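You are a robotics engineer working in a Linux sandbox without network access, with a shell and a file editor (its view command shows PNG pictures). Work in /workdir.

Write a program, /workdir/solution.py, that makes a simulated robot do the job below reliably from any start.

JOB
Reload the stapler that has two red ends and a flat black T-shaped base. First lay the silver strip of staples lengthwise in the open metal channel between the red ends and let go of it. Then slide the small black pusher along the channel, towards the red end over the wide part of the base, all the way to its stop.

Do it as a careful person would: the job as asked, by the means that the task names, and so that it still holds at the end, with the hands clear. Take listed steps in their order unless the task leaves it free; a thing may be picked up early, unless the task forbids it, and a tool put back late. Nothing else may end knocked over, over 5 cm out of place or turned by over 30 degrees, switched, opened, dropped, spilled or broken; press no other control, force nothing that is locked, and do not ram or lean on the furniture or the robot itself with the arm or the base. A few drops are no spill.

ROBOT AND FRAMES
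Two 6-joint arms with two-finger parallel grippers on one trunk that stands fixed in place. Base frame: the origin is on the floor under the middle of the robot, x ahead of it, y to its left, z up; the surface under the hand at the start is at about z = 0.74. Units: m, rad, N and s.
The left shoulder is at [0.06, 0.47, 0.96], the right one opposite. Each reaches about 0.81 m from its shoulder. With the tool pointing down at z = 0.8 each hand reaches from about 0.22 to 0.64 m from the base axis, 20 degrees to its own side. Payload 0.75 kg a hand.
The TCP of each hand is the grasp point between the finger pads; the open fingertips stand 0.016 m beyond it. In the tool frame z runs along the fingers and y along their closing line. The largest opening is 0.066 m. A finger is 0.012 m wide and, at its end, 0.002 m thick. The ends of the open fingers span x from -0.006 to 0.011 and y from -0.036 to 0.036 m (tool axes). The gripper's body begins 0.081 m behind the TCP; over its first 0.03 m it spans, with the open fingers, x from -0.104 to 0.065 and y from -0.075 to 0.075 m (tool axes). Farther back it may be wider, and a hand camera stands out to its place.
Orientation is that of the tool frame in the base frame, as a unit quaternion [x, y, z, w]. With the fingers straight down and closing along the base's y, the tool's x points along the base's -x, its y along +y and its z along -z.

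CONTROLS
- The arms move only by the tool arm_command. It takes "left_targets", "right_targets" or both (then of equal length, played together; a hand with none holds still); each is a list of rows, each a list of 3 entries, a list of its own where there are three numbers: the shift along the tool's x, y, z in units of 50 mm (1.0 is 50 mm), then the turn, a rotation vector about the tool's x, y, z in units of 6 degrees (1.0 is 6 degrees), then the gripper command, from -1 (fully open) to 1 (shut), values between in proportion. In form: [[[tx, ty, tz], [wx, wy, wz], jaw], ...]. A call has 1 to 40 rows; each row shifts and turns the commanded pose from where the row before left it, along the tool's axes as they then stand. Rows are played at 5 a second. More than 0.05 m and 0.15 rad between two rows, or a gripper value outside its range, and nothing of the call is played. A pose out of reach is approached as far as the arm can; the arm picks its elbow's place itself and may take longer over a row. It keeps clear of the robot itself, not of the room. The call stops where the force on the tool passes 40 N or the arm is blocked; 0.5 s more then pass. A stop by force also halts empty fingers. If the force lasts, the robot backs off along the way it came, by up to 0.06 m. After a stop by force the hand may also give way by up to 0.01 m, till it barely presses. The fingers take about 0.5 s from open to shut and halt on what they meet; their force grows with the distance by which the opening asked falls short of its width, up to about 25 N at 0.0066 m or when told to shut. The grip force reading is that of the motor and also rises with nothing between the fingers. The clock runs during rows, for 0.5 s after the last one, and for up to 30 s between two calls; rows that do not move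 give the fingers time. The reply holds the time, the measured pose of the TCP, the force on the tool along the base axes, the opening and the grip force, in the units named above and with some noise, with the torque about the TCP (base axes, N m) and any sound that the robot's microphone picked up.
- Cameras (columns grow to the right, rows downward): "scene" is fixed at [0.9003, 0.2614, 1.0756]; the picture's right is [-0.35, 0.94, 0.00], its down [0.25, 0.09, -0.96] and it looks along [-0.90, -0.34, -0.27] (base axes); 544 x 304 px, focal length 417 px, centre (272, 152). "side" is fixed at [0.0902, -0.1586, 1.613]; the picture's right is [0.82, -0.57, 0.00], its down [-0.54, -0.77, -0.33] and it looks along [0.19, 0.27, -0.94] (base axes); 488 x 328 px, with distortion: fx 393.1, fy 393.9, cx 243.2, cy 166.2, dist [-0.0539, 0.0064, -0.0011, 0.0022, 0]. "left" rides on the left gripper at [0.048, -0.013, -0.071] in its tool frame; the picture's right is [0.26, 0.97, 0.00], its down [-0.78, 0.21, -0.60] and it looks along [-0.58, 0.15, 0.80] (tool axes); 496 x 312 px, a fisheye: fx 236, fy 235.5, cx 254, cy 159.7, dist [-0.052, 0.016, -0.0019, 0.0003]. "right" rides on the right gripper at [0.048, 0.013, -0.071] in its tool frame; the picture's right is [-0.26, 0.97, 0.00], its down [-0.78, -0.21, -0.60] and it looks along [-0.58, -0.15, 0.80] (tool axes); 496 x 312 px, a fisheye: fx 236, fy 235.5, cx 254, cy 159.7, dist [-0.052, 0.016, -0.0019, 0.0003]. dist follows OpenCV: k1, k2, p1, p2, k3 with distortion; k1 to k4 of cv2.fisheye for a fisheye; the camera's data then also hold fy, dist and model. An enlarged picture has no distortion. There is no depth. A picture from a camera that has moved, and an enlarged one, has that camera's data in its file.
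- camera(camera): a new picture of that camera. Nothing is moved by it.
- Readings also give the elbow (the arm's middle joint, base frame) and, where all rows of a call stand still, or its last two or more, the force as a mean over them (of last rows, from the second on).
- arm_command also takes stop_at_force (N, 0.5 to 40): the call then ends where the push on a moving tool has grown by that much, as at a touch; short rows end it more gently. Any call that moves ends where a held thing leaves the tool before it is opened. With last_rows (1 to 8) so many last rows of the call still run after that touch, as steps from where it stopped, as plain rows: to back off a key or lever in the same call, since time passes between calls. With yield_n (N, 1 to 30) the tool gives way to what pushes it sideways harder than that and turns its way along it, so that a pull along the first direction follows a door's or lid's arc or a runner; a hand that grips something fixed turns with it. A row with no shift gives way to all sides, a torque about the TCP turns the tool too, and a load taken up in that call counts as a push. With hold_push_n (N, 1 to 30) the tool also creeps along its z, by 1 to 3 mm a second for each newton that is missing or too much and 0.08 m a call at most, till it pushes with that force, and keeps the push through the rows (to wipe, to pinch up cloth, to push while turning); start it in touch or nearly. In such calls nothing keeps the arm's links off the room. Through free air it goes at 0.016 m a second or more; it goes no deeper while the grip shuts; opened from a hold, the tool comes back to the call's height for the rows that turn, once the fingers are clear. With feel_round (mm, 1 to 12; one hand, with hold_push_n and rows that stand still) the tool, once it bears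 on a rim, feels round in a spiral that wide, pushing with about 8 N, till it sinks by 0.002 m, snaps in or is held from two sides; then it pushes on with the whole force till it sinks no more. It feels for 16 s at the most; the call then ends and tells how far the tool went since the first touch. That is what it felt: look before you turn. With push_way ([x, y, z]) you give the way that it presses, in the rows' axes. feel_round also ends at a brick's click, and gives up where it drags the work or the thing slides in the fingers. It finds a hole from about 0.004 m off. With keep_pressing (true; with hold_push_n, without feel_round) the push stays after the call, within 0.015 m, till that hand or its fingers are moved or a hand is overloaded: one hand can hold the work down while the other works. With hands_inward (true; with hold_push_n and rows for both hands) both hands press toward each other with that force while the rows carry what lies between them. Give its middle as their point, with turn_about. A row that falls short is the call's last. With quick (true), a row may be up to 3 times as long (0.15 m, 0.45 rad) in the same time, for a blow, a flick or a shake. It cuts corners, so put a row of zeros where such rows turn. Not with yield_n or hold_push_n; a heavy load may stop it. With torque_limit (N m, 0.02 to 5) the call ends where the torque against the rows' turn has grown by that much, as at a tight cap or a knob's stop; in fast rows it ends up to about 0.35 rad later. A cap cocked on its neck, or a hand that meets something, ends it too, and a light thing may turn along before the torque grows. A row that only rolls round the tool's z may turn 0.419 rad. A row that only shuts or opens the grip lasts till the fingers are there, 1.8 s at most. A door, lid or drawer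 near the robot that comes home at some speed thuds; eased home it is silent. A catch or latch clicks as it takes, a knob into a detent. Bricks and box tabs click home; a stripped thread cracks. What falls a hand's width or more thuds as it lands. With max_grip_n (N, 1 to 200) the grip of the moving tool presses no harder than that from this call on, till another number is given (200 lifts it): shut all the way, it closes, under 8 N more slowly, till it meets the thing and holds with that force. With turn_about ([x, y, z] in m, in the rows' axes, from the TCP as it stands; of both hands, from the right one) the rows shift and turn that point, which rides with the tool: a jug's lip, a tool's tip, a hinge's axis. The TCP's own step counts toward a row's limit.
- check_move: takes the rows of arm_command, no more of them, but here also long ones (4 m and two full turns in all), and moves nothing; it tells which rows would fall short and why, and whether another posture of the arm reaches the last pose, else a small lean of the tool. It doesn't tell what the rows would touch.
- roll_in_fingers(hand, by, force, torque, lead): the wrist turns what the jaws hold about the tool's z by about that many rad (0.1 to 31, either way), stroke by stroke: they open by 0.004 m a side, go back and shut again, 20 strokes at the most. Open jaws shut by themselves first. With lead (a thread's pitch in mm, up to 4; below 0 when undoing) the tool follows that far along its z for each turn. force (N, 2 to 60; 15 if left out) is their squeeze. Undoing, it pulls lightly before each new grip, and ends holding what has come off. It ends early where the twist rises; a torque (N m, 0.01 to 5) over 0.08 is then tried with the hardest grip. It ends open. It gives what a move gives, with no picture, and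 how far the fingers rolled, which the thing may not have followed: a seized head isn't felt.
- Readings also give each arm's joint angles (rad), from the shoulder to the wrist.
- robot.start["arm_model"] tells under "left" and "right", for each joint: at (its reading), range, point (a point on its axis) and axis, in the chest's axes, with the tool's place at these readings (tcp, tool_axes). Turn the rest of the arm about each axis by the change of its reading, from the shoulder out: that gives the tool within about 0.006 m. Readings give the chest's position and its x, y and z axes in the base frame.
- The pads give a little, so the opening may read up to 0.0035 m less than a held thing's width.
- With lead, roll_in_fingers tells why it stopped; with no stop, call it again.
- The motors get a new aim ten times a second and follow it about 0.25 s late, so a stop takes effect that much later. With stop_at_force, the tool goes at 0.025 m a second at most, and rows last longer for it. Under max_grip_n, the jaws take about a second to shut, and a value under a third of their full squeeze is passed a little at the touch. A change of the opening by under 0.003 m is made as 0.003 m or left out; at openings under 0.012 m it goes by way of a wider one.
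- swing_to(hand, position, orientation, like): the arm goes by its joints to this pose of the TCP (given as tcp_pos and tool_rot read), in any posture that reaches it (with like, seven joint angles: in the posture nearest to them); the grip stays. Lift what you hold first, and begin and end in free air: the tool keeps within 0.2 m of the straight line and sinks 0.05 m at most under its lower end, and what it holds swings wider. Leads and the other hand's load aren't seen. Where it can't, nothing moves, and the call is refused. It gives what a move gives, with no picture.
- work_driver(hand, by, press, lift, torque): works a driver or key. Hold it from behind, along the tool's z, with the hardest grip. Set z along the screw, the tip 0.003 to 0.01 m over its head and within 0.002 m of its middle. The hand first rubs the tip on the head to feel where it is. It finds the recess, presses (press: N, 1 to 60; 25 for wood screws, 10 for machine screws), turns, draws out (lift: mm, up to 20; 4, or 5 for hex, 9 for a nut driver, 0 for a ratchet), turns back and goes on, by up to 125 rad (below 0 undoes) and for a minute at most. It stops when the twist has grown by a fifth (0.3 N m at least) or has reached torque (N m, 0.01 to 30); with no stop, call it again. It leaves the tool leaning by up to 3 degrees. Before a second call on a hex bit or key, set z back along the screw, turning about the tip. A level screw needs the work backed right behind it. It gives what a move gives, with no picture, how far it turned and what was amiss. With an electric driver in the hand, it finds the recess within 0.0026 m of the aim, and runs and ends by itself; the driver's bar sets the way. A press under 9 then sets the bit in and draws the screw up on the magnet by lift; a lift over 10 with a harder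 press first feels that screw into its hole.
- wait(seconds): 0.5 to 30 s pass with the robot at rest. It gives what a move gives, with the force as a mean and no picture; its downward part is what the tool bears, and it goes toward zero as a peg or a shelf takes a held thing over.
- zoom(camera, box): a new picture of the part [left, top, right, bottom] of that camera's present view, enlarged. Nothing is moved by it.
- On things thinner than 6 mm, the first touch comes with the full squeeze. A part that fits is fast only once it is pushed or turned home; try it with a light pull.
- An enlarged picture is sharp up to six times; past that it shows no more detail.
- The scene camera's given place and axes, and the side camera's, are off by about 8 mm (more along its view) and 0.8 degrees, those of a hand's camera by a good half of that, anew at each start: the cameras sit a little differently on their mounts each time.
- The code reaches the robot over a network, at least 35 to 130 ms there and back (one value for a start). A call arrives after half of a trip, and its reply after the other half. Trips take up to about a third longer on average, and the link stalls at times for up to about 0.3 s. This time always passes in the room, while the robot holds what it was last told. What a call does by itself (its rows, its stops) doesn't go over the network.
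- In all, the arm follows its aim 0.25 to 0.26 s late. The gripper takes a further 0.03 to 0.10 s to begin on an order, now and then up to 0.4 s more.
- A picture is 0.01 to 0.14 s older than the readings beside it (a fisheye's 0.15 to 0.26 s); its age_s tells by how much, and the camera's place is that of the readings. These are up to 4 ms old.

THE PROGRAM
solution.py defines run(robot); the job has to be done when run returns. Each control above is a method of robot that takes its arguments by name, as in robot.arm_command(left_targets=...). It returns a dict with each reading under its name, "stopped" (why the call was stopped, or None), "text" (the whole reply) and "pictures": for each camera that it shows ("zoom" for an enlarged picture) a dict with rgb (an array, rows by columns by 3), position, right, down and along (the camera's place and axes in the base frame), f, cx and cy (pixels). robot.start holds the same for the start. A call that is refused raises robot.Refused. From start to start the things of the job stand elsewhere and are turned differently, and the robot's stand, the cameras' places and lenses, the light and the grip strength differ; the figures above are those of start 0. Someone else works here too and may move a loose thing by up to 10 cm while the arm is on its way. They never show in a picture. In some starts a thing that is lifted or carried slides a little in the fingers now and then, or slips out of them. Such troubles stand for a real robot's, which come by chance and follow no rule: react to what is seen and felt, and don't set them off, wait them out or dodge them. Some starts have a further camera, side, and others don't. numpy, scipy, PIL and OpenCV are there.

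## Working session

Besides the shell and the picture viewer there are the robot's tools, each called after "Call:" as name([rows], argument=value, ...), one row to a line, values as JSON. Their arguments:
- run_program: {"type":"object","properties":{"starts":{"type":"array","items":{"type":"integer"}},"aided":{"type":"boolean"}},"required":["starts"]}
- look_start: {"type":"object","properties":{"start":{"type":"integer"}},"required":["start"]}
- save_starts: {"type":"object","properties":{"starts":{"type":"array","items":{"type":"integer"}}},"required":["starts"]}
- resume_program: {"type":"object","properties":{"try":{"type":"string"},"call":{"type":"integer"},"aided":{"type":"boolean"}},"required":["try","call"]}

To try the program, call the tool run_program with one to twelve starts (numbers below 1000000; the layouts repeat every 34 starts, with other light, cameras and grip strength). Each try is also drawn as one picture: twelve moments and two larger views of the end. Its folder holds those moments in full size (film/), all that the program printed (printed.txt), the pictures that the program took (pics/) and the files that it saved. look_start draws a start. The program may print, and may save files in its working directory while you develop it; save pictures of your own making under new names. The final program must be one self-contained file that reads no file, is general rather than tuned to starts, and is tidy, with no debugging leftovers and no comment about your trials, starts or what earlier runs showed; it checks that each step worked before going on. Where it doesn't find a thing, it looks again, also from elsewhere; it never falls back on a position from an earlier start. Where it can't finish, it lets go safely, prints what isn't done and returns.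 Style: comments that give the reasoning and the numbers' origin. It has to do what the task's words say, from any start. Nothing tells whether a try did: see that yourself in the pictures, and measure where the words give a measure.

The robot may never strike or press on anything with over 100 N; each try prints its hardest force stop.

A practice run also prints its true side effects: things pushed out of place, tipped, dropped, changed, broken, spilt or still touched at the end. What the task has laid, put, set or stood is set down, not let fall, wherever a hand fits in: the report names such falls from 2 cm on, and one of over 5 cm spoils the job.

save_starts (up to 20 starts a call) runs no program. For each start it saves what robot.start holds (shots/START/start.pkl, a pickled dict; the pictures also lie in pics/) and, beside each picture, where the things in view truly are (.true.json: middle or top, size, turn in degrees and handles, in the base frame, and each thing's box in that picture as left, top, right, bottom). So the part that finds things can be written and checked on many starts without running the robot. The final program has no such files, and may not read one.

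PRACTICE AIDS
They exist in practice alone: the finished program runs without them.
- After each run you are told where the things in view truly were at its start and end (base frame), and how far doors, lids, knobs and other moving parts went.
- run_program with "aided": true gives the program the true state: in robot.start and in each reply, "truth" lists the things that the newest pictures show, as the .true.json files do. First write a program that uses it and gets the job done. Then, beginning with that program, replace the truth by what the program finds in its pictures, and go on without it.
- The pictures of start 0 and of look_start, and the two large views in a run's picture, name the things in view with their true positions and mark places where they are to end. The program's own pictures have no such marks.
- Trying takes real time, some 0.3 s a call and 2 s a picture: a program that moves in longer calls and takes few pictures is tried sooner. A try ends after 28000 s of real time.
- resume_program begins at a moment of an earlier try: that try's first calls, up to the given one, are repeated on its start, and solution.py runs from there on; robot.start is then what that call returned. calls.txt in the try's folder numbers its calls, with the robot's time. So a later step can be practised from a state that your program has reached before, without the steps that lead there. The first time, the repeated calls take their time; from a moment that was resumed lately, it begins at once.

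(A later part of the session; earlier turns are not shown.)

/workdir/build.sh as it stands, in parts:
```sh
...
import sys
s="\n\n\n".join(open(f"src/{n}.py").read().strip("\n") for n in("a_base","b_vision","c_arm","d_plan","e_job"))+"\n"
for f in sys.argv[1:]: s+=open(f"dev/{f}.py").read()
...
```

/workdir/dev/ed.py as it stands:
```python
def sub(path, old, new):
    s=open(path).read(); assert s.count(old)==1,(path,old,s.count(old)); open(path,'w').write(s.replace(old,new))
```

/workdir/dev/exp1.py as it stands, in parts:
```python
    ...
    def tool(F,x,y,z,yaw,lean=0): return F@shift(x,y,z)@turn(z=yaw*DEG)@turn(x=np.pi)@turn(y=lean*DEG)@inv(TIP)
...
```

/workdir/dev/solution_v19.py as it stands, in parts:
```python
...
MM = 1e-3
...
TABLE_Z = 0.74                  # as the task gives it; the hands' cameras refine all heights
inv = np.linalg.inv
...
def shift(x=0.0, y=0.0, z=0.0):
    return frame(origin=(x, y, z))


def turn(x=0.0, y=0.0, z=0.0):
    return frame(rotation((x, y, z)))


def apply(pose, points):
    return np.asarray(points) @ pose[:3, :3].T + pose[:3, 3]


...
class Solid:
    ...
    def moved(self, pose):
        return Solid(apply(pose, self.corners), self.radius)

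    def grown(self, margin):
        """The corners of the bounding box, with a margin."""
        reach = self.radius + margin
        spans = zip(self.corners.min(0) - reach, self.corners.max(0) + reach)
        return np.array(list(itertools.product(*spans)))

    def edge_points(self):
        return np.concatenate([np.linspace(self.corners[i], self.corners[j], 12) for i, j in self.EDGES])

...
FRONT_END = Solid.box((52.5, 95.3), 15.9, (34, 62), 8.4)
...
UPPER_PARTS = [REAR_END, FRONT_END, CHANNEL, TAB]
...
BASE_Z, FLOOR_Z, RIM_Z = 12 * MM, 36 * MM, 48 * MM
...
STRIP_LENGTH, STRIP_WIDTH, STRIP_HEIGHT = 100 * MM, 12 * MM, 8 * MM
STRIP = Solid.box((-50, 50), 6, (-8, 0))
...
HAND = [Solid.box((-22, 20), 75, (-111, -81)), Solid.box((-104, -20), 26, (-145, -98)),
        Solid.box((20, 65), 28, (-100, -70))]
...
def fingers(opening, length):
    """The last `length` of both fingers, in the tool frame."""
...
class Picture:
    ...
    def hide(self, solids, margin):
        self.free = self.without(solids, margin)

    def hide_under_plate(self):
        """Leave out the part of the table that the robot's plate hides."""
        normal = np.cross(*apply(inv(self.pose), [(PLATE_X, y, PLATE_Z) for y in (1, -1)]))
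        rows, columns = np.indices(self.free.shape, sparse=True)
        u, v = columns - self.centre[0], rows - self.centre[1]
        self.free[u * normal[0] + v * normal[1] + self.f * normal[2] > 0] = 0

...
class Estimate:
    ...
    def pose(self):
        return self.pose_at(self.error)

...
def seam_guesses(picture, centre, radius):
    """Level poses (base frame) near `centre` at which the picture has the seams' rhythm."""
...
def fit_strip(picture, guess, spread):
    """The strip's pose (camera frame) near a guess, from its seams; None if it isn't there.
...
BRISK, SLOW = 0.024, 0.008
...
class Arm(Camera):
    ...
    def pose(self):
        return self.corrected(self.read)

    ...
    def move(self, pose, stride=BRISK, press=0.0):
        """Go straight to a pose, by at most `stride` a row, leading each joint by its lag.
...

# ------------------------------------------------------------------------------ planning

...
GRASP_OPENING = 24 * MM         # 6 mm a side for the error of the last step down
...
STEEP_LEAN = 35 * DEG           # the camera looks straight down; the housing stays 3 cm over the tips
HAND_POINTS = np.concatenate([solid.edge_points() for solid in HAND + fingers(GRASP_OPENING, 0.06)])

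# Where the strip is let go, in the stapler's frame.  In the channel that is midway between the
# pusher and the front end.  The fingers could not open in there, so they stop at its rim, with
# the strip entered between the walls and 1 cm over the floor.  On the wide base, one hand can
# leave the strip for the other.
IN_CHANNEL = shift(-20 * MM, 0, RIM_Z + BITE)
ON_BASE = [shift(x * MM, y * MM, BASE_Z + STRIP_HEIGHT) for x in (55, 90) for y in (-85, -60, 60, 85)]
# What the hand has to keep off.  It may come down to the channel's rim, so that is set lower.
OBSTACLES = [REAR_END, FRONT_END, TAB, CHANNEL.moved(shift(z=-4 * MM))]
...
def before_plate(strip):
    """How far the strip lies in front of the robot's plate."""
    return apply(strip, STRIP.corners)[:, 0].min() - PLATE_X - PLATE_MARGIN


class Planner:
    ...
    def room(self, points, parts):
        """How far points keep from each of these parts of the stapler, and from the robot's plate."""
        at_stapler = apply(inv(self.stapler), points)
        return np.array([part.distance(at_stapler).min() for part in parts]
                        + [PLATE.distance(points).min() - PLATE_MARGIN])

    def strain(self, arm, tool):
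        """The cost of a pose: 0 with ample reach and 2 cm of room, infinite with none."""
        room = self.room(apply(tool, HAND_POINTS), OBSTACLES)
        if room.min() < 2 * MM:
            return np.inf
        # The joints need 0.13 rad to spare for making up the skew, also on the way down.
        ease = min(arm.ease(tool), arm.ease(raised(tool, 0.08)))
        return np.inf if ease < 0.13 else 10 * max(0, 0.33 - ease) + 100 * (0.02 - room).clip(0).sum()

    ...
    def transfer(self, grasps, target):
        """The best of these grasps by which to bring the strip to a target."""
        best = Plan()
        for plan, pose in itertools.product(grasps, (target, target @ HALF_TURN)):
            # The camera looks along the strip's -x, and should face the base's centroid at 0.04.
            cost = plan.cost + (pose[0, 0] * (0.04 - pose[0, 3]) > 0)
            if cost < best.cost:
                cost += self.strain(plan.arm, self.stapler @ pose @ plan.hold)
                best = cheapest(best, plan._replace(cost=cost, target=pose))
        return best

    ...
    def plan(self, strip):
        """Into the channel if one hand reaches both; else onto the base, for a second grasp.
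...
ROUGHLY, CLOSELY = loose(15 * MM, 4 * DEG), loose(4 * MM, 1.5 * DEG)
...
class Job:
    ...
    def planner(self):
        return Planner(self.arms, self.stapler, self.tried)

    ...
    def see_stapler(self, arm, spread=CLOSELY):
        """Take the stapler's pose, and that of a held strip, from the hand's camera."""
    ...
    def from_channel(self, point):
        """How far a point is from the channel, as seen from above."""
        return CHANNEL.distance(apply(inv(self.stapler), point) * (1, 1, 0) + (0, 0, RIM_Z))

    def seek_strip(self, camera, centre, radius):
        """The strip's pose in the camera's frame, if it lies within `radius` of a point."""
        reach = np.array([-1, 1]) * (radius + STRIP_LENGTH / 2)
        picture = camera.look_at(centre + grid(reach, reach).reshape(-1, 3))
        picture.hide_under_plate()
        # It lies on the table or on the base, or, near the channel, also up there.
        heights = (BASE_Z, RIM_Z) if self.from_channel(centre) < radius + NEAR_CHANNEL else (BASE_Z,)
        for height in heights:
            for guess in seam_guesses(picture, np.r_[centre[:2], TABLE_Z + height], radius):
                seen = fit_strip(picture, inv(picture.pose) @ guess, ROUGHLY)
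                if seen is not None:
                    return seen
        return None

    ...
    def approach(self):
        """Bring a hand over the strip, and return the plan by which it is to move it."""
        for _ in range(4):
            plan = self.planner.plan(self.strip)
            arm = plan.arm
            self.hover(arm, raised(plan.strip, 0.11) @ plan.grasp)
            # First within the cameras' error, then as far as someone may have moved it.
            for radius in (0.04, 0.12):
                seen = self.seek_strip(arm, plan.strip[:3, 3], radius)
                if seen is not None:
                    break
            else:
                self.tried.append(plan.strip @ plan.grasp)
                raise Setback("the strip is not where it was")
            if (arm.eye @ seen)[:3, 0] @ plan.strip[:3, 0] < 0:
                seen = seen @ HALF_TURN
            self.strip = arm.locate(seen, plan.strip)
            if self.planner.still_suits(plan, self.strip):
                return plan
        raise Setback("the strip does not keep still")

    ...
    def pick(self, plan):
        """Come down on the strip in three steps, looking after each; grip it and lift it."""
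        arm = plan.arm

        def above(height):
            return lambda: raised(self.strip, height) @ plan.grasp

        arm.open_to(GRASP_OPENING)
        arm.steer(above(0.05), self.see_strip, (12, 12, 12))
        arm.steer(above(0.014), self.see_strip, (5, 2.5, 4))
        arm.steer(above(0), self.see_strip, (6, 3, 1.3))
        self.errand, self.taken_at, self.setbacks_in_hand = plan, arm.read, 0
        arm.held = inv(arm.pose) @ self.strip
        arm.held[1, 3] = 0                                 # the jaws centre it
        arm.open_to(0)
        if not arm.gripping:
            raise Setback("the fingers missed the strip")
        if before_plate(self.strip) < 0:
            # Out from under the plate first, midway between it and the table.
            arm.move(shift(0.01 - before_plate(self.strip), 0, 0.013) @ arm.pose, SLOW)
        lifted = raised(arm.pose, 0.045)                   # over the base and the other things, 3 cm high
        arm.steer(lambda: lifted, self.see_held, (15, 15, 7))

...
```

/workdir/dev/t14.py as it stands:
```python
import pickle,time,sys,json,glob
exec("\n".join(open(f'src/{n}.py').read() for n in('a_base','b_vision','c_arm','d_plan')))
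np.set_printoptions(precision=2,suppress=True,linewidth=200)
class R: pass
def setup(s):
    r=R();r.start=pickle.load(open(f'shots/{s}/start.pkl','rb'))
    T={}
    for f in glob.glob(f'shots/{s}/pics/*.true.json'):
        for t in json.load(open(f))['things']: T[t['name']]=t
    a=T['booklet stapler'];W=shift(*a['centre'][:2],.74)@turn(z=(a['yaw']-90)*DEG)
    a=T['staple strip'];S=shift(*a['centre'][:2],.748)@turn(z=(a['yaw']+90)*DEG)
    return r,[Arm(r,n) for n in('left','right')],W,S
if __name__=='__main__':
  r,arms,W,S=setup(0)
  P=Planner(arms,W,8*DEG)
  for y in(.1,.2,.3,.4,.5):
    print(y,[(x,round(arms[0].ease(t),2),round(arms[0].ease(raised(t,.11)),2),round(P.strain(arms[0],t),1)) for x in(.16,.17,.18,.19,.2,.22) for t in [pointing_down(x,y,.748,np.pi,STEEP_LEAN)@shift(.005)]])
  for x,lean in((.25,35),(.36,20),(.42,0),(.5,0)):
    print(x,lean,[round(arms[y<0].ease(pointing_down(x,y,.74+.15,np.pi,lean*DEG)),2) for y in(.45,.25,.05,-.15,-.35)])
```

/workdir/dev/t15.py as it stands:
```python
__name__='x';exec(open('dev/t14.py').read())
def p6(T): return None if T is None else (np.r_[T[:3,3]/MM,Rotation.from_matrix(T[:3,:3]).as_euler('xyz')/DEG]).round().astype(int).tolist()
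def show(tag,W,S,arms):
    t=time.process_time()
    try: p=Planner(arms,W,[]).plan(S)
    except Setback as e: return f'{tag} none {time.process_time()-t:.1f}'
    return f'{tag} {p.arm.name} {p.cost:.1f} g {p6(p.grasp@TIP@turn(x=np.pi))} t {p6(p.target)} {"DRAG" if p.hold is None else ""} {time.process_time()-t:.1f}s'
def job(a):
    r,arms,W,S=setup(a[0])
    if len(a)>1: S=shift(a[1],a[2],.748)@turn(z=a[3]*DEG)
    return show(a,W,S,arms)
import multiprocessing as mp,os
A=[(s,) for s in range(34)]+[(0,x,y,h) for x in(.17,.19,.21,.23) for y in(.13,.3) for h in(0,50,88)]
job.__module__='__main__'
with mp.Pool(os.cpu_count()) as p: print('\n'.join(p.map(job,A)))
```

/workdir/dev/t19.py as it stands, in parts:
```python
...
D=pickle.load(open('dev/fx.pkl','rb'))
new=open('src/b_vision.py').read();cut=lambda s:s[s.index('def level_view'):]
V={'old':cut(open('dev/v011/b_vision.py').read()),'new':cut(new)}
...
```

View /workdir/dev/m1.png

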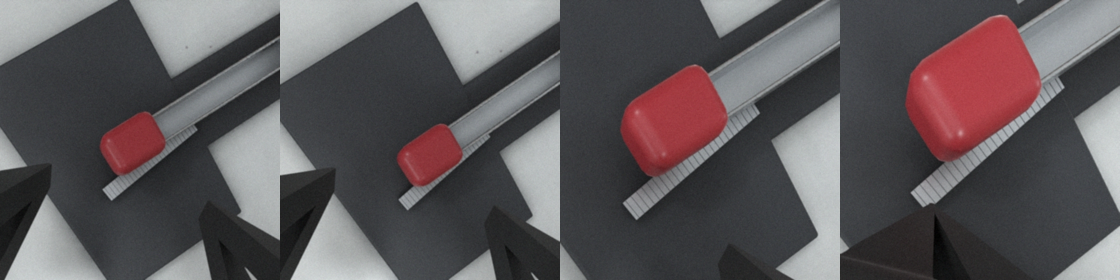

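```bash
cd /workdir && python3 - <<'E'
import sys,re; sys.path.insert(0,'dev')
from ed import sub
A,B,C,D,J=(f'src/{n}.py' for n in("a_base","b_vision","c_arm","d_plan","e_job"))
old=open('dev/solution_v19.py').read()
mark=lambda t:old.index('# '+'-'*78+' '+t)
open(D,'w').write(old[mark('planning'):mark('the job')].rstrip()+'\n')
open(J,'w').write(old[mark('the job'):])
sub(D,'''HAND_POINTS = np.concatenate([solid.edge_points() for solid in HAND + fingers(GRASP_OPENING, 0.06)])
''','''HAND_POINTS = np.concatenate([solid.edge_points() for solid in
                              HAND + fingers(GRASP_OPENING, 0.06) + fingers(STRIP_WIDTH, 0.06)])
''')
sub(D,'''# leave the strip for the other.
''','''# leave the strip for the other: crosswise, so that the channel can never cover all of it.
''')
sub(D,'''ON_BASE = [shift(x * MM, y * MM, BASE_Z + STRIP_HEIGHT) for x in (55, 90) for y in (-85, -60, 60, 85)]
''','''ON_BASE = [shift(x * MM, side * y * MM, BASE_Z + STRIP_HEIGHT) @ turn(z=np.pi / 2)
           for x, y in ((25, 85), (75, 85), (125, 45)) for side in (-1, 1)]
''')
sub(D,'''    def strain(self, arm, tool):
''','''    def by_channel(self, strip):
        """Whether the strip lies on the base, under the channel or close beside it."""
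        points = apply(strip, STRIP.edge_points())
        return (points[:, 2].max() < self.stapler[2, 3] + FLOOR_Z
                and self.room(points, UPPER_PARTS)[:-1].min() < 22 * MM)

    def way_out(self, strip, tool):
        """The shift that frees a gripped strip to be lifted, halfway up to what overhangs it."""
        if before_plate(strip) < 0:
            return np.array([0.01 - before_plate(strip), 0, 13 * MM])
        side = np.copysign(1, apply(inv(self.stapler), tool[:3, 3])[1])
        length = FRONT_END.grown(6 * MM)[:, 1].max()
        length -= (side * apply(inv(self.stapler) @ strip, STRIP.corners)[:, 1]).min()
        if self.by_channel(strip) and length > 0:
            return self.stapler[:3, :3] @ (0, side * length, 7 * MM)
        return None

    def strain(self, arm, tool):
''')
sub(D,'''            # The camera looks along the strip's -x, and should face the base's centroid at 0.04.
            cost = plan.cost + (pose[0, 0] * (0.04 - pose[0, 3]) > 0)
''','''            # The camera looks along the strip's -x, and should face the base's centroid.
            cost = plan.cost + (apply(inv(pose), (0.04, 0, 0))[0] > 0)
''')
sub(J,'''        if before_plate(self.strip) < 0:
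            # Out from under the plate first, midway between it and the table.
            arm.move(shift(0.01 - before_plate(self.strip), 0, 0.013) @ arm.pose, SLOW)
''','''        way = self.planner.way_out(self.strip, arm.pose)
        if way is not None:
            arm.move(shift(*way) @ arm.pose, SLOW)
''')
sub(J,'''            # First within the cameras' error, then as far as someone may have moved it.
''','''            if self.planner.by_channel(plan.strip):
                self.see_stapler(arm, ROUGHLY)             # seen from one place, both share their error
            # First within the cameras' error, then as far as someone may have moved it.
''')
sub(J,'''    def seek_strip(self, camera, centre, radius):
''','''    def hide_overhangs(self, picture, centre, radius):
        """Leave out what the robot's plate and the channel may hide of a strip near this point."""
        picture.hide_under_plate()
        if centre[2] < self.stapler[2, 3] + FLOOR_Z and self.from_channel(centre) < radius + STRIP_LENGTH:
            picture.hide([part.moved(inv(picture.pose) @ self.stapler) for part in UPPER_PARTS], 2 * MM)

    def seek_strip(self, camera, centre, radius):
''')
sub(J,'''        picture.hide_under_plate()
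        # It lies on''','''        free = picture.free
        # It lies on''')
sub(J,'''            for guess in seam_guesses(picture, np.r_[centre[:2], TABLE_Z + height], radius):
''','''            centre, picture.free = np.r_[centre[:2], TABLE_Z + height], free.copy()
            self.hide_overhangs(picture, centre, radius)
            for guess in seam_guesses(picture, centre, radius):
''')
sub(J,'''        picture.hide_under_plate()
        seen = fit_strip(picture, inv(picture.pose) @ self.strip, CLOSELY)
''','''        self.hide_overhangs(picture, self.strip[:3, 3], 0)
        seen = fit_strip(picture, inv(picture.pose) @ self.strip, CLOSELY)
''')
E
sed -i 's/^A=.*/A=[(s,) for s in (0,15,24,32)]+[(32,.417+.7071*(x-y),-.064+.7071*(x+y),135+h,.76) for x,y,h in((.025,.085,0),(.035,.09,4),(.025,.015,5),(.025,-.005,0),(.07,.03,-5),(.075,.01,0),(.1,.06,5),(.11,.085,0))]/; s/shift(a\[1\],a\[2\],.748)/shift(a[1],a[2],a[4])/; s/return show(a,W/return show(np.round(a,2),W/' dev/t15.py && python3 dev/t15.py 2>&1 | sed 's/  */ /g' | cut -c1-130
```

```text
[0] left 2.0 g [0, 0, -5, 0, -16, 0] t [-20, 0, 55, 0, 0, 180] 2.9s
[15] left 0.8 g [0, 0, -6, 0, 8, 0] t [25, 85, 20, 0, 0, 90] 7.1s
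[24] left 1.0 g [0, 0, -5, 0, 16, 0] t [25, 85, 20, 0, 0, 90] 7.5s
[32] left 0.6 g [0, 0, -6, 0, 8, 0] t [25, 85, 20, 0, 0, 90] 7.1s
[ 32. 0.37 0.01 135. 0.76] right 2.6 g [0, 0, -6, -8, -8, 1] t [-20, 0, 55, 0, 0, 180] 1.3s
[ 32. 0.38 0.02 139. 0.76] right 3.1 g [0, 0, -6, -8, -8, 1] t [-20, 0, 55, 0, 0, 180] 1.5s
[ 32. 0.42 -0.04 140. 0.76] right 5.1 g [38, 0, -6, -8, 0, 0] t [-20, 0, 55, 0, 0, 180] 0.9s
[ 32. 0.44 -0.05 135. 0.76] right 5.7 g [38, 0, -6, 8, 8, 1] t [-20, 0, 55, 0, 0, 180] 1.0s
[ 32. 0.45 0.01 130. 0.76] right 6.7 g [-20, 0, -5, 15, 0, 0] t [-20, 0, 55, 0, 0, 180] 3.8s
[ 32. 0.46 -0. 135. 0.76] right 8.3 g [-38, 0, -5, 15, 0, 0] t [-20, 0, 55, 0, 0, 180] 3.5s
[ 32. 0.45 0.05 140. 0.76] left 0.9 g [0, 0, -6, 0, 8, 0] t [25, 85, 20, 0, 0, 90] 5.7s
[ 32. 0.43 0.07 135. 0.76] left 0.7 g [0, 0, -6, 0, 8, 0] t [25, 85, 20, 0, 0, 90] 6.6s
```

```bash
cd /workdir && ls && cat build.sh && wc -l src/*.py && ls dev | head -80
```

```text
build.sh
dev
pics
runs
shots
solution.py
src
start0
#!/bin/bash
cd /workdir
python3 - "$@" <<'PY'
import sys
s="\n\n\n".join(open(f"src/{n}.py").read().strip("\n") for n in("a_base","b_vision","c_arm","d_plan","e_job"))+"\n"
for f in sys.argv[1:]: s+=open(f"dev/{f}.py").read()
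open("solution.py","w").write(s);compile(s,"solution.py","exec")
PY
  174 src/a_base.py
  458 src/b_vision.py
  250 src/c_arm.py
  176 src/d_plan.py
  430 src/e_job.py
 1488 total
ba.pkl
ba.py
ed.py
exp1.py
fing.py
fing2.py
fx.pkl
geo.py
kin.py
lib0.py
log21.pkl
m.py
m1.png
m2.png
m3.png
ml.py
mont.py
plate.py
q.py
s.sh
solution_v19.py
t1.py
t10.py
t11.py
t12.py
t13.py
t14.py
t15.py
t16.py
t17.py
t18.py
t19.py
t2.py
t20.py
t21.py
t22.py
t23.py
t3.py
t4.py
t5.py
t6.py
t7.py
t8.py
t9.py
tab.py
v.py
v011
variants.py
viz.py
wrap.py
x_drag.py
x_drop.py
x_resume.py
```

```bash
cd /workdir && cat src/a_base.py src/d_plan.py
```

```text
"""Reload the stapler: lay the strip of staples in the channel, then slide the pusher home.

The channel leaves the strip 3 mm a side, while the arms' readings are off by a centimetre and
some degrees.  So every fine move is steered by the hand's own camera: shape models of the
fingertips, the strip and the stapler are fitted to its pictures, and the hand is moved by
what lies between them.  The fixed cameras only tell where to look.

Poses are 4 x 4 matrices, in the base frame unless said otherwise; units are m, rad and N.
"""
import collections
import itertools

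import cv2
import numpy as np
from numpy.lib.stride_tricks import sliding_window_view
from scipy import ndimage
from scipy.spatial.transform import Rotation

MM = 1e-3
DEG = np.pi / 180
TABLE_Z = 0.74                  # as the task gives it; the hands' cameras refine all heights
inv = np.linalg.inv
norm = np.linalg.norm


# ------------------------------------------------------------------------------ geometry

def frame(axes=np.eye(3), origin=(0, 0, 0)):
    pose = np.eye(4)
    pose[:3, :3], pose[:3, 3] = axes, origin
    return pose


def rotation(vector):
    return cv2.Rodrigues(np.array(vector, float))[0]


def rotvec(axes):
    return Rotation.from_matrix(axes).as_rotvec()


def squared(axes):
    """The true rotation nearest to axes that were given rounded."""
    return Rotation.from_matrix(axes).as_matrix()


def shift(x=0.0, y=0.0, z=0.0):
    return frame(origin=(x, y, z))


def turn(x=0.0, y=0.0, z=0.0):
    return frame(rotation((x, y, z)))


def apply(pose, points):
    return np.asarray(points) @ pose[:3, :3].T + pose[:3, 3]


def unit(vectors):
    return vectors / (norm(vectors, axis=-1, keepdims=True) + 1e-12)


def heading(pose):
    return np.arctan2(pose[1, 0], pose[0, 0])


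def levelled(pose):
    return shift(*pose[:3, 3]) @ turn(z=heading(pose))


def difference(a, b):
    """The shift and the turn (base axes) that take pose a to pose b."""
    return np.r_[b[:3, 3] - a[:3, 3], rotvec(b[:3, :3] @ a[:3, :3].T)]


def apart(a, b):
    """How far two poses differ; a turn counts by what it moves a point 0.1 m away."""
    return norm(difference(a, b) * np.repeat((1, 0.1), 3))


def grid(xs, ys, z=0.0):
    """Points of a plane, indexed [x, y]."""
    return np.stack(np.broadcast_arrays(np.asarray(xs)[:, None], np.asarray(ys), z), -1)


class Solid:
    """A convex body with the eight corners of a box, rounded off by `radius` all round."""
    EDGES = [(i, i | bit) for i in range(8) for bit in (1, 2, 4) if not i & bit]

    def __init__(self, corners, radius=0.0):
        self.corners, self.radius = np.asarray(corners, float), radius

    @classmethod
    def box(cls, xs, half_width, zs, radius=0.0):
        """From outer measures in mm."""
        spans = [(low + radius, high - radius) for low, high in (xs, (-half_width, half_width), zs)]
        return cls(np.array(list(itertools.product(*spans))) * MM, radius * MM)

    def moved(self, pose):
        return Solid(apply(pose, self.corners), self.radius)

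    def grown(self, margin):
        """The corners of the bounding box, with a margin."""
        reach = self.radius + margin
        spans = zip(self.corners.min(0) - reach, self.corners.max(0) + reach)
        return np.array(list(itertools.product(*spans)))

    def edge_points(self):
        return np.concatenate([np.linspace(self.corners[i], self.corners[j], 12) for i, j in self.EDGES])

    def distance(self, points):
        """Of points from the body's bounding box."""
        beyond = np.maximum(self.corners.min(0) - points, points - self.corners.max(0))
        return norm(np.maximum(beyond, 0), axis=-1) - self.radius

    def outline(self, eye, spacing):
        """Samples of the silhouette as seen from `eye`: (point, tangent, outward normal) each."""
        samples = []
        for i, j in self.EDGES:
            a, b = self.corners[i], self.corners[j]
            outward = unit(np.cross(b - a, a - eye))
            outward *= np.sign((a - self.corners.mean(0)) @ outward)
            if ((self.corners - a) @ outward).max() < 1e-6:
                count = int(np.ceil(norm(b - a) / spacing - 0.5))
                samples += [(a + (b - a) * (k + 0.5) / count + self.radius * outward,
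                             unit(b - a), outward) for k in range(count)]
        return np.reshape(samples, (-1, 3, 3))


# ------------------------------------------------------------------------------ the things
# All measures are in mm and were taken from enlarged pictures.

# The stapler's frame: on the table under its middle, x along the channel towards the wide end.
WIDE_BASE = Solid.box((0, 150), 110, (2.5, 11.5), 3.6)
STEM = Solid.box((-150, 4), 34.8, (2.5, 11.5), 3.6)
REAR_END = Solid.box((-147.6, -110.2), 17.9, (11, 50), 5.8)
FRONT_END = Solid.box((52.5, 95.3), 15.9, (34, 62), 8.4)
CHANNEL = Solid.box((-110, 53), 11, (34, 48))
TAB = Solid.box((-103, -97), 7.8, (47, 75.5), 2)           # the black pusher, drawn back
UPPER_PARTS = [REAR_END, FRONT_END, CHANNEL, TAB]
STAPLER = UPPER_PARTS + [WIDE_BASE, STEM]
TRAVEL = 46 * MM                                           # the channel's length less the strip's
BASE_Z, FLOOR_Z, RIM_Z = 12 * MM, 36 * MM, 48 * MM
RIM_Y = 10 * MM                                            # middle of the 2 mm walls

# The strip's frame: in the middle of its top face, x along it.  A dark seam crosses it every
# 4 mm.  The metal mirrors the room, so only the seams look alike from every side.
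STRIP_LENGTH, STRIP_WIDTH, STRIP_HEIGHT = 100 * MM, 12 * MM, 8 * MM
STRIP = Solid.box((-50, 50), 6, (-8, 0))
STRIP_ENDS = np.array([(x, 0, -STRIP_HEIGHT) for x in (-STRIP_LENGTH / 2, STRIP_LENGTH / 2)])
PITCH = 4 * MM
SEAMS = np.arange(-12, 13) * PITCH

# The fingers are wedges that end in an edge 10 mm long.  TIP is midway between the two edges.
FULL_OPENING, TIP_LENGTH = 66 * MM, 10 * MM
TIP = shift(3.1 * MM, 0, 16 * MM)
TIP_ENDS = apply(TIP, [(-TIP_LENGTH / 2, 0, 0), (TIP_LENGTH / 2, 0, 0)])
# Behind them, in the tool frame: their rail, a housing on one side and the camera on the other.
HAND = [Solid.box((-22, 20), 75, (-111, -81)), Solid.box((-104, -20), 26, (-145, -98)),
        Solid.box((20, 65), 28, (-100, -70))]
# The plate that the arms stand on overhangs the table (base frame).
PLATE = Solid.box((-200, 177), 600, (773, 835))
PLATE_X, PLATE_Z = PLATE.corners[:, 0].max(), PLATE.corners[:, 2].min()     # its lower front edge


def fingers(opening, length):
    """The last `length` of both fingers, in the tool frame."""
    return [Solid(apply(TIP, [(x, side * (opening / 2 + y), -up)
                              for up in (0, length)
                              for x in (-5 * MM - 0.366 * up, 5 * MM + 0.196 * up)
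                              for y in (0.105 * up, 1.5 * MM + 0.45 * up)]))
            for side in (-1, 1)]


# ------------------------------------------------------------------------------ planning

HALF_TURN = turn(z=np.pi)
BITE = 6.8 * MM                 # of the strip's 8 mm: deep, as it may slide down, yet off the table
GRASP_OPENING = 24 * MM         # 6 mm a side for the error of the last step down
PLATE_MARGIN = 8 * MM           # the plate's place is known by the readings only
LEANS = np.array([8, 0, 16, 24, -8, -16]) * DEG            # of the fingers, along the strip
TILTS = np.array([0, 8, -8, 15, -15, 20, -20]) * DEG       # and across it
SLIDES = np.array([0, -20, 20, -38, 38]) * MM              # from its middle
STEEP_LEAN = 35 * DEG           # the camera looks straight down; the housing stays 3 cm over the tips
HAND_POINTS = np.concatenate([solid.edge_points() for solid in
                              HAND + fingers(GRASP_OPENING, 0.06) + fingers(STRIP_WIDTH, 0.06)])

# Where the strip is let go, in the stapler's frame.  In the channel that is midway between the
# pusher and the front end.  The fingers could not open in there, so they stop at its rim, with
# the strip entered between the walls and 1 cm over the floor.  On the wide base, one hand can
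# leave the strip for the other: crosswise, so that the channel can never cover all of it.
IN_CHANNEL = shift(-20 * MM, 0, RIM_Z + BITE)
ON_BASE = [shift(x * MM, side * y * MM, BASE_Z + STRIP_HEIGHT) @ turn(z=np.pi / 2)
           for x, y in ((25, 85), (75, 85), (125, 45)) for side in (-1, 1)]
# What the hand has to keep off.  It may come down to the channel's rim, so that is set lower.
OBSTACLES = [REAR_END, FRONT_END, TAB, CHANNEL.moved(shift(z=-4 * MM))]

# How an arm is to move the strip from the pose `strip` to `target`.  `grasp` is the tool's pose in
# the strip's frame as the jaws close, and `hold` the same once the strip has lined up with them.
# A drag has no `hold`, and its `target` is a shift in the base frame.
Plan = collections.namedtuple("Plan", "cost arm strip grasp hold target", defaults=[np.inf] + [None] * 5)


def cheapest(*plans):
    return min(plans, key=lambda plan: plan.cost)


def pointing_down(x, y, z, yaw=0.0, lean=0.0):
    """The tool's pose with its tips at a point, its x heading `yaw` and its tips leaning that way."""
    return shift(x, y, z) @ turn(z=yaw) @ turn(x=np.pi) @ turn(y=lean) @ inv(TIP)


def raised(pose, height):
    return shift(z=height) @ pose


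def before_plate(strip):
    """How far the strip lies in front of the robot's plate."""
    return apply(strip, STRIP.corners)[:, 0].min() - PLATE_X - PLATE_MARGIN


class Planner:
    """Chooses the hand and the grasp.  A cost of 1 stands for a slight drawback, 4 for a real risk."""

    def __init__(self, arms, stapler, tried):
        self.arms, self.stapler, self.tried = arms, stapler, tried

    def staleness(self, tool):
        """The cost of taking hold much as before: glare or a reach that failed would fail again."""
        return sum(2 * np.exp(-(apart(tool, pose) / 0.02) ** 2) for pose in self.tried)

    def room(self, points, parts):
        """How far points keep from each of these parts of the stapler, and from the robot's plate."""
        at_stapler = apply(inv(self.stapler), points)
        return np.array([part.distance(at_stapler).min() for part in parts]
                        + [PLATE.distance(points).min() - PLATE_MARGIN])

    def by_channel(self, strip):
        """Whether the strip lies on the base, under the channel or close beside it."""
        points = apply(strip, STRIP.edge_points())
        return (points[:, 2].max() < self.stapler[2, 3] + FLOOR_Z
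                and self.room(points, UPPER_PARTS)[:-1].min() < 22 * MM)

    def way_out(self, strip, tool):
        """The shift that frees a gripped strip to be lifted, halfway up to what overhangs it."""
        if before_plate(strip) < 0:
            return np.array([0.01 - before_plate(strip), 0, 13 * MM])
        side = np.copysign(1, apply(inv(self.stapler), tool[:3, 3])[1])
        length = FRONT_END.grown(6 * MM)[:, 1].max()
        length -= (side * apply(inv(self.stapler) @ strip, STRIP.corners)[:, 1]).min()
        if self.by_channel(strip) and length > 0:
            return self.stapler[:3, :3] @ (0, side * length, 7 * MM)
        return None

    def strain(self, arm, tool):
        """The cost of a pose: 0 with ample reach and 2 cm of room, infinite with none."""
        room = self.room(apply(tool, HAND_POINTS), OBSTACLES)
        if room.min() < 2 * MM:
            return np.inf
        # The joints need 0.13 rad to spare for making up the skew, also on the way down.
        ease = min(arm.ease(tool), arm.ease(raised(tool, 0.08)))
        return np.inf if ease < 0.13 else 10 * max(0, 0.33 - ease) + 100 * (0.02 - room).clip(0).sum()

    def is_free(self, arm, goal, margin):
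        """Whether hand and strip keep this margin, or the room that they have, all the way to `goal`."""
        points = np.r_[HAND_POINTS, apply(arm.held, STRIP.edge_points())]
        try:
            poses = [arm.corrected(arm.forward(joints)[0]) for joints in arm.route(goal, BRISK)]
        except Setback:
            return False
        room = np.array([self.room(apply(pose, points), UPPER_PARTS) for pose in poses])
        return (room >= np.minimum(margin, room[0] - MM)).all()

    def grasps(self, strip, tilts=(0,)):
        """Plans without a target: for each arm and each way to hold the strip, the best way in."""
        plans = []
        for arm, slide, lean in itertools.product(self.arms, SLIDES, LEANS):
            hold = pointing_down(slide, 0, 0, 0, lean)
            hold = raised(hold, -BITE - apply(hold, TIP_ENDS)[:, 2].min())
            best = Plan()
            for tilt, pose in itertools.product(tilts, (strip, strip @ HALF_TURN)):
                # A slight lean brings the camera over the strip; held in its middle, it hangs level;
                # tilted jaws roll it over by as much; and the less it has to be turned, the better.
                cost = (2 * abs(lean - LEANS[0]) + 60 * abs(slide) + 36 * tilt ** 2
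                        + 0.15 * (1 + pose[:3, 0] @ self.stapler[:3, 0]))
                if cost < best.cost:
                    # The lower of two tilted fingers must not go into the table.
                    depth = min(BITE, STRIP_HEIGHT - GRASP_OPENING / 2 * abs(tilt))
                    grasp = shift(z=-depth) @ turn(x=tilt) @ raised(hold, BITE)
                    cost += self.strain(arm, pose @ grasp) + self.staleness(pose @ grasp)
                    best = cheapest(best, Plan(cost, arm, pose, grasp, hold))
            plans.append(best)
        return sorted(plans, key=lambda plan: plan.cost)

    def transfer(self, grasps, target):
        """The best of these grasps by which to bring the strip to a target."""
        best = Plan()
        for plan, pose in itertools.product(grasps, (target, target @ HALF_TURN)):
            # The camera looks along the strip's -x, and should face the base's centroid.
            cost = plan.cost + (apply(inv(pose), (0.04, 0, 0))[0] > 0)
            if cost < best.cost:
                cost += self.strain(plan.arm, self.stapler @ pose @ plan.hold)
                best = cheapest(best, plan._replace(cost=cost, target=pose))
        return best

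    def drag(self, strip):
        """Where to set the fingertips' lower corner on the strip, and which way to draw it."""
        best = Plan()
        for way in grid((0.03, 0.06, 0.09), (0, -0.05, 0.05, -0.1, 0.1)).reshape(-1, 3):
            swept = apply(strip, STRIP.edge_points()) + np.linspace(0.2 * way, way, 5)[:, None]
            if self.room(swept, STAPLER)[:-1].min() < 5 * MM:
                continue
            for arm, slide in itertools.product(self.arms, SLIDES):
                # It should end 5 cm before the plate, and follows best if drawn by its leading end.
                cost = (200 * max(0, 0.05 - before_plate(strip) - way[0]) + 20 * norm(way)
                        - 30 * slide * (strip[:3, 0] @ unit(way)))
                if cost < best.cost:
                    spot = apply(strip, (slide, 0, 0))
                    tool = pointing_down(*spot, np.pi, STEEP_LEAN) @ shift(TIP_LENGTH / 2)
                    cost += self.staleness(tool) + self.strain(arm, shift(*way) @ tool)
                    cost += self.strain(arm, shift(PLATE_MARGIN) @ tool)       # no margin to spare here
                    best = cheapest(best, Plan(cost, arm, strip, inv(strip) @ tool, None, shift(*way)))
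        return best

    def plan(self, strip):
        """Into the channel if one hand reaches both; else onto the base, for a second grasp.

        A strip that lies too close to the robot's plate for a good grasp is dragged out first.
        """
        grasps = self.grasps(strip, TILTS)
        if grasps[0].cost > 4 and before_plate(strip) < 0.04:
            plan = self.drag(strip)
            if plan.arm:
                return plan
        plan = self.transfer(grasps, IN_CHANNEL)
        least = plan.cost - 3                              # the price of handling it twice
        for spot in ON_BASE:
            first = self.transfer([grasp for grasp in grasps if grasp.cost < least], spot)
            if first.cost < least:
                cost = first.cost + self.transfer(self.grasps(self.stapler @ spot), IN_CHANNEL).cost
                if cost < least:
                    plan, least = first, cost
        if not plan.arm:
            raise Setback("neither hand can get at the strip and bring it to the stapler")
        return plan

    def still_suits(self, plan, strip):
        """Whether a plan holds for the strip as a closer look shows it."""
        then, now = (self.strain(plan.arm, pose @ plan.grasp) for pose in (plan.strip, strip))
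        return apart(plan.strip, strip) < 0.03 and now <= then + 1
```

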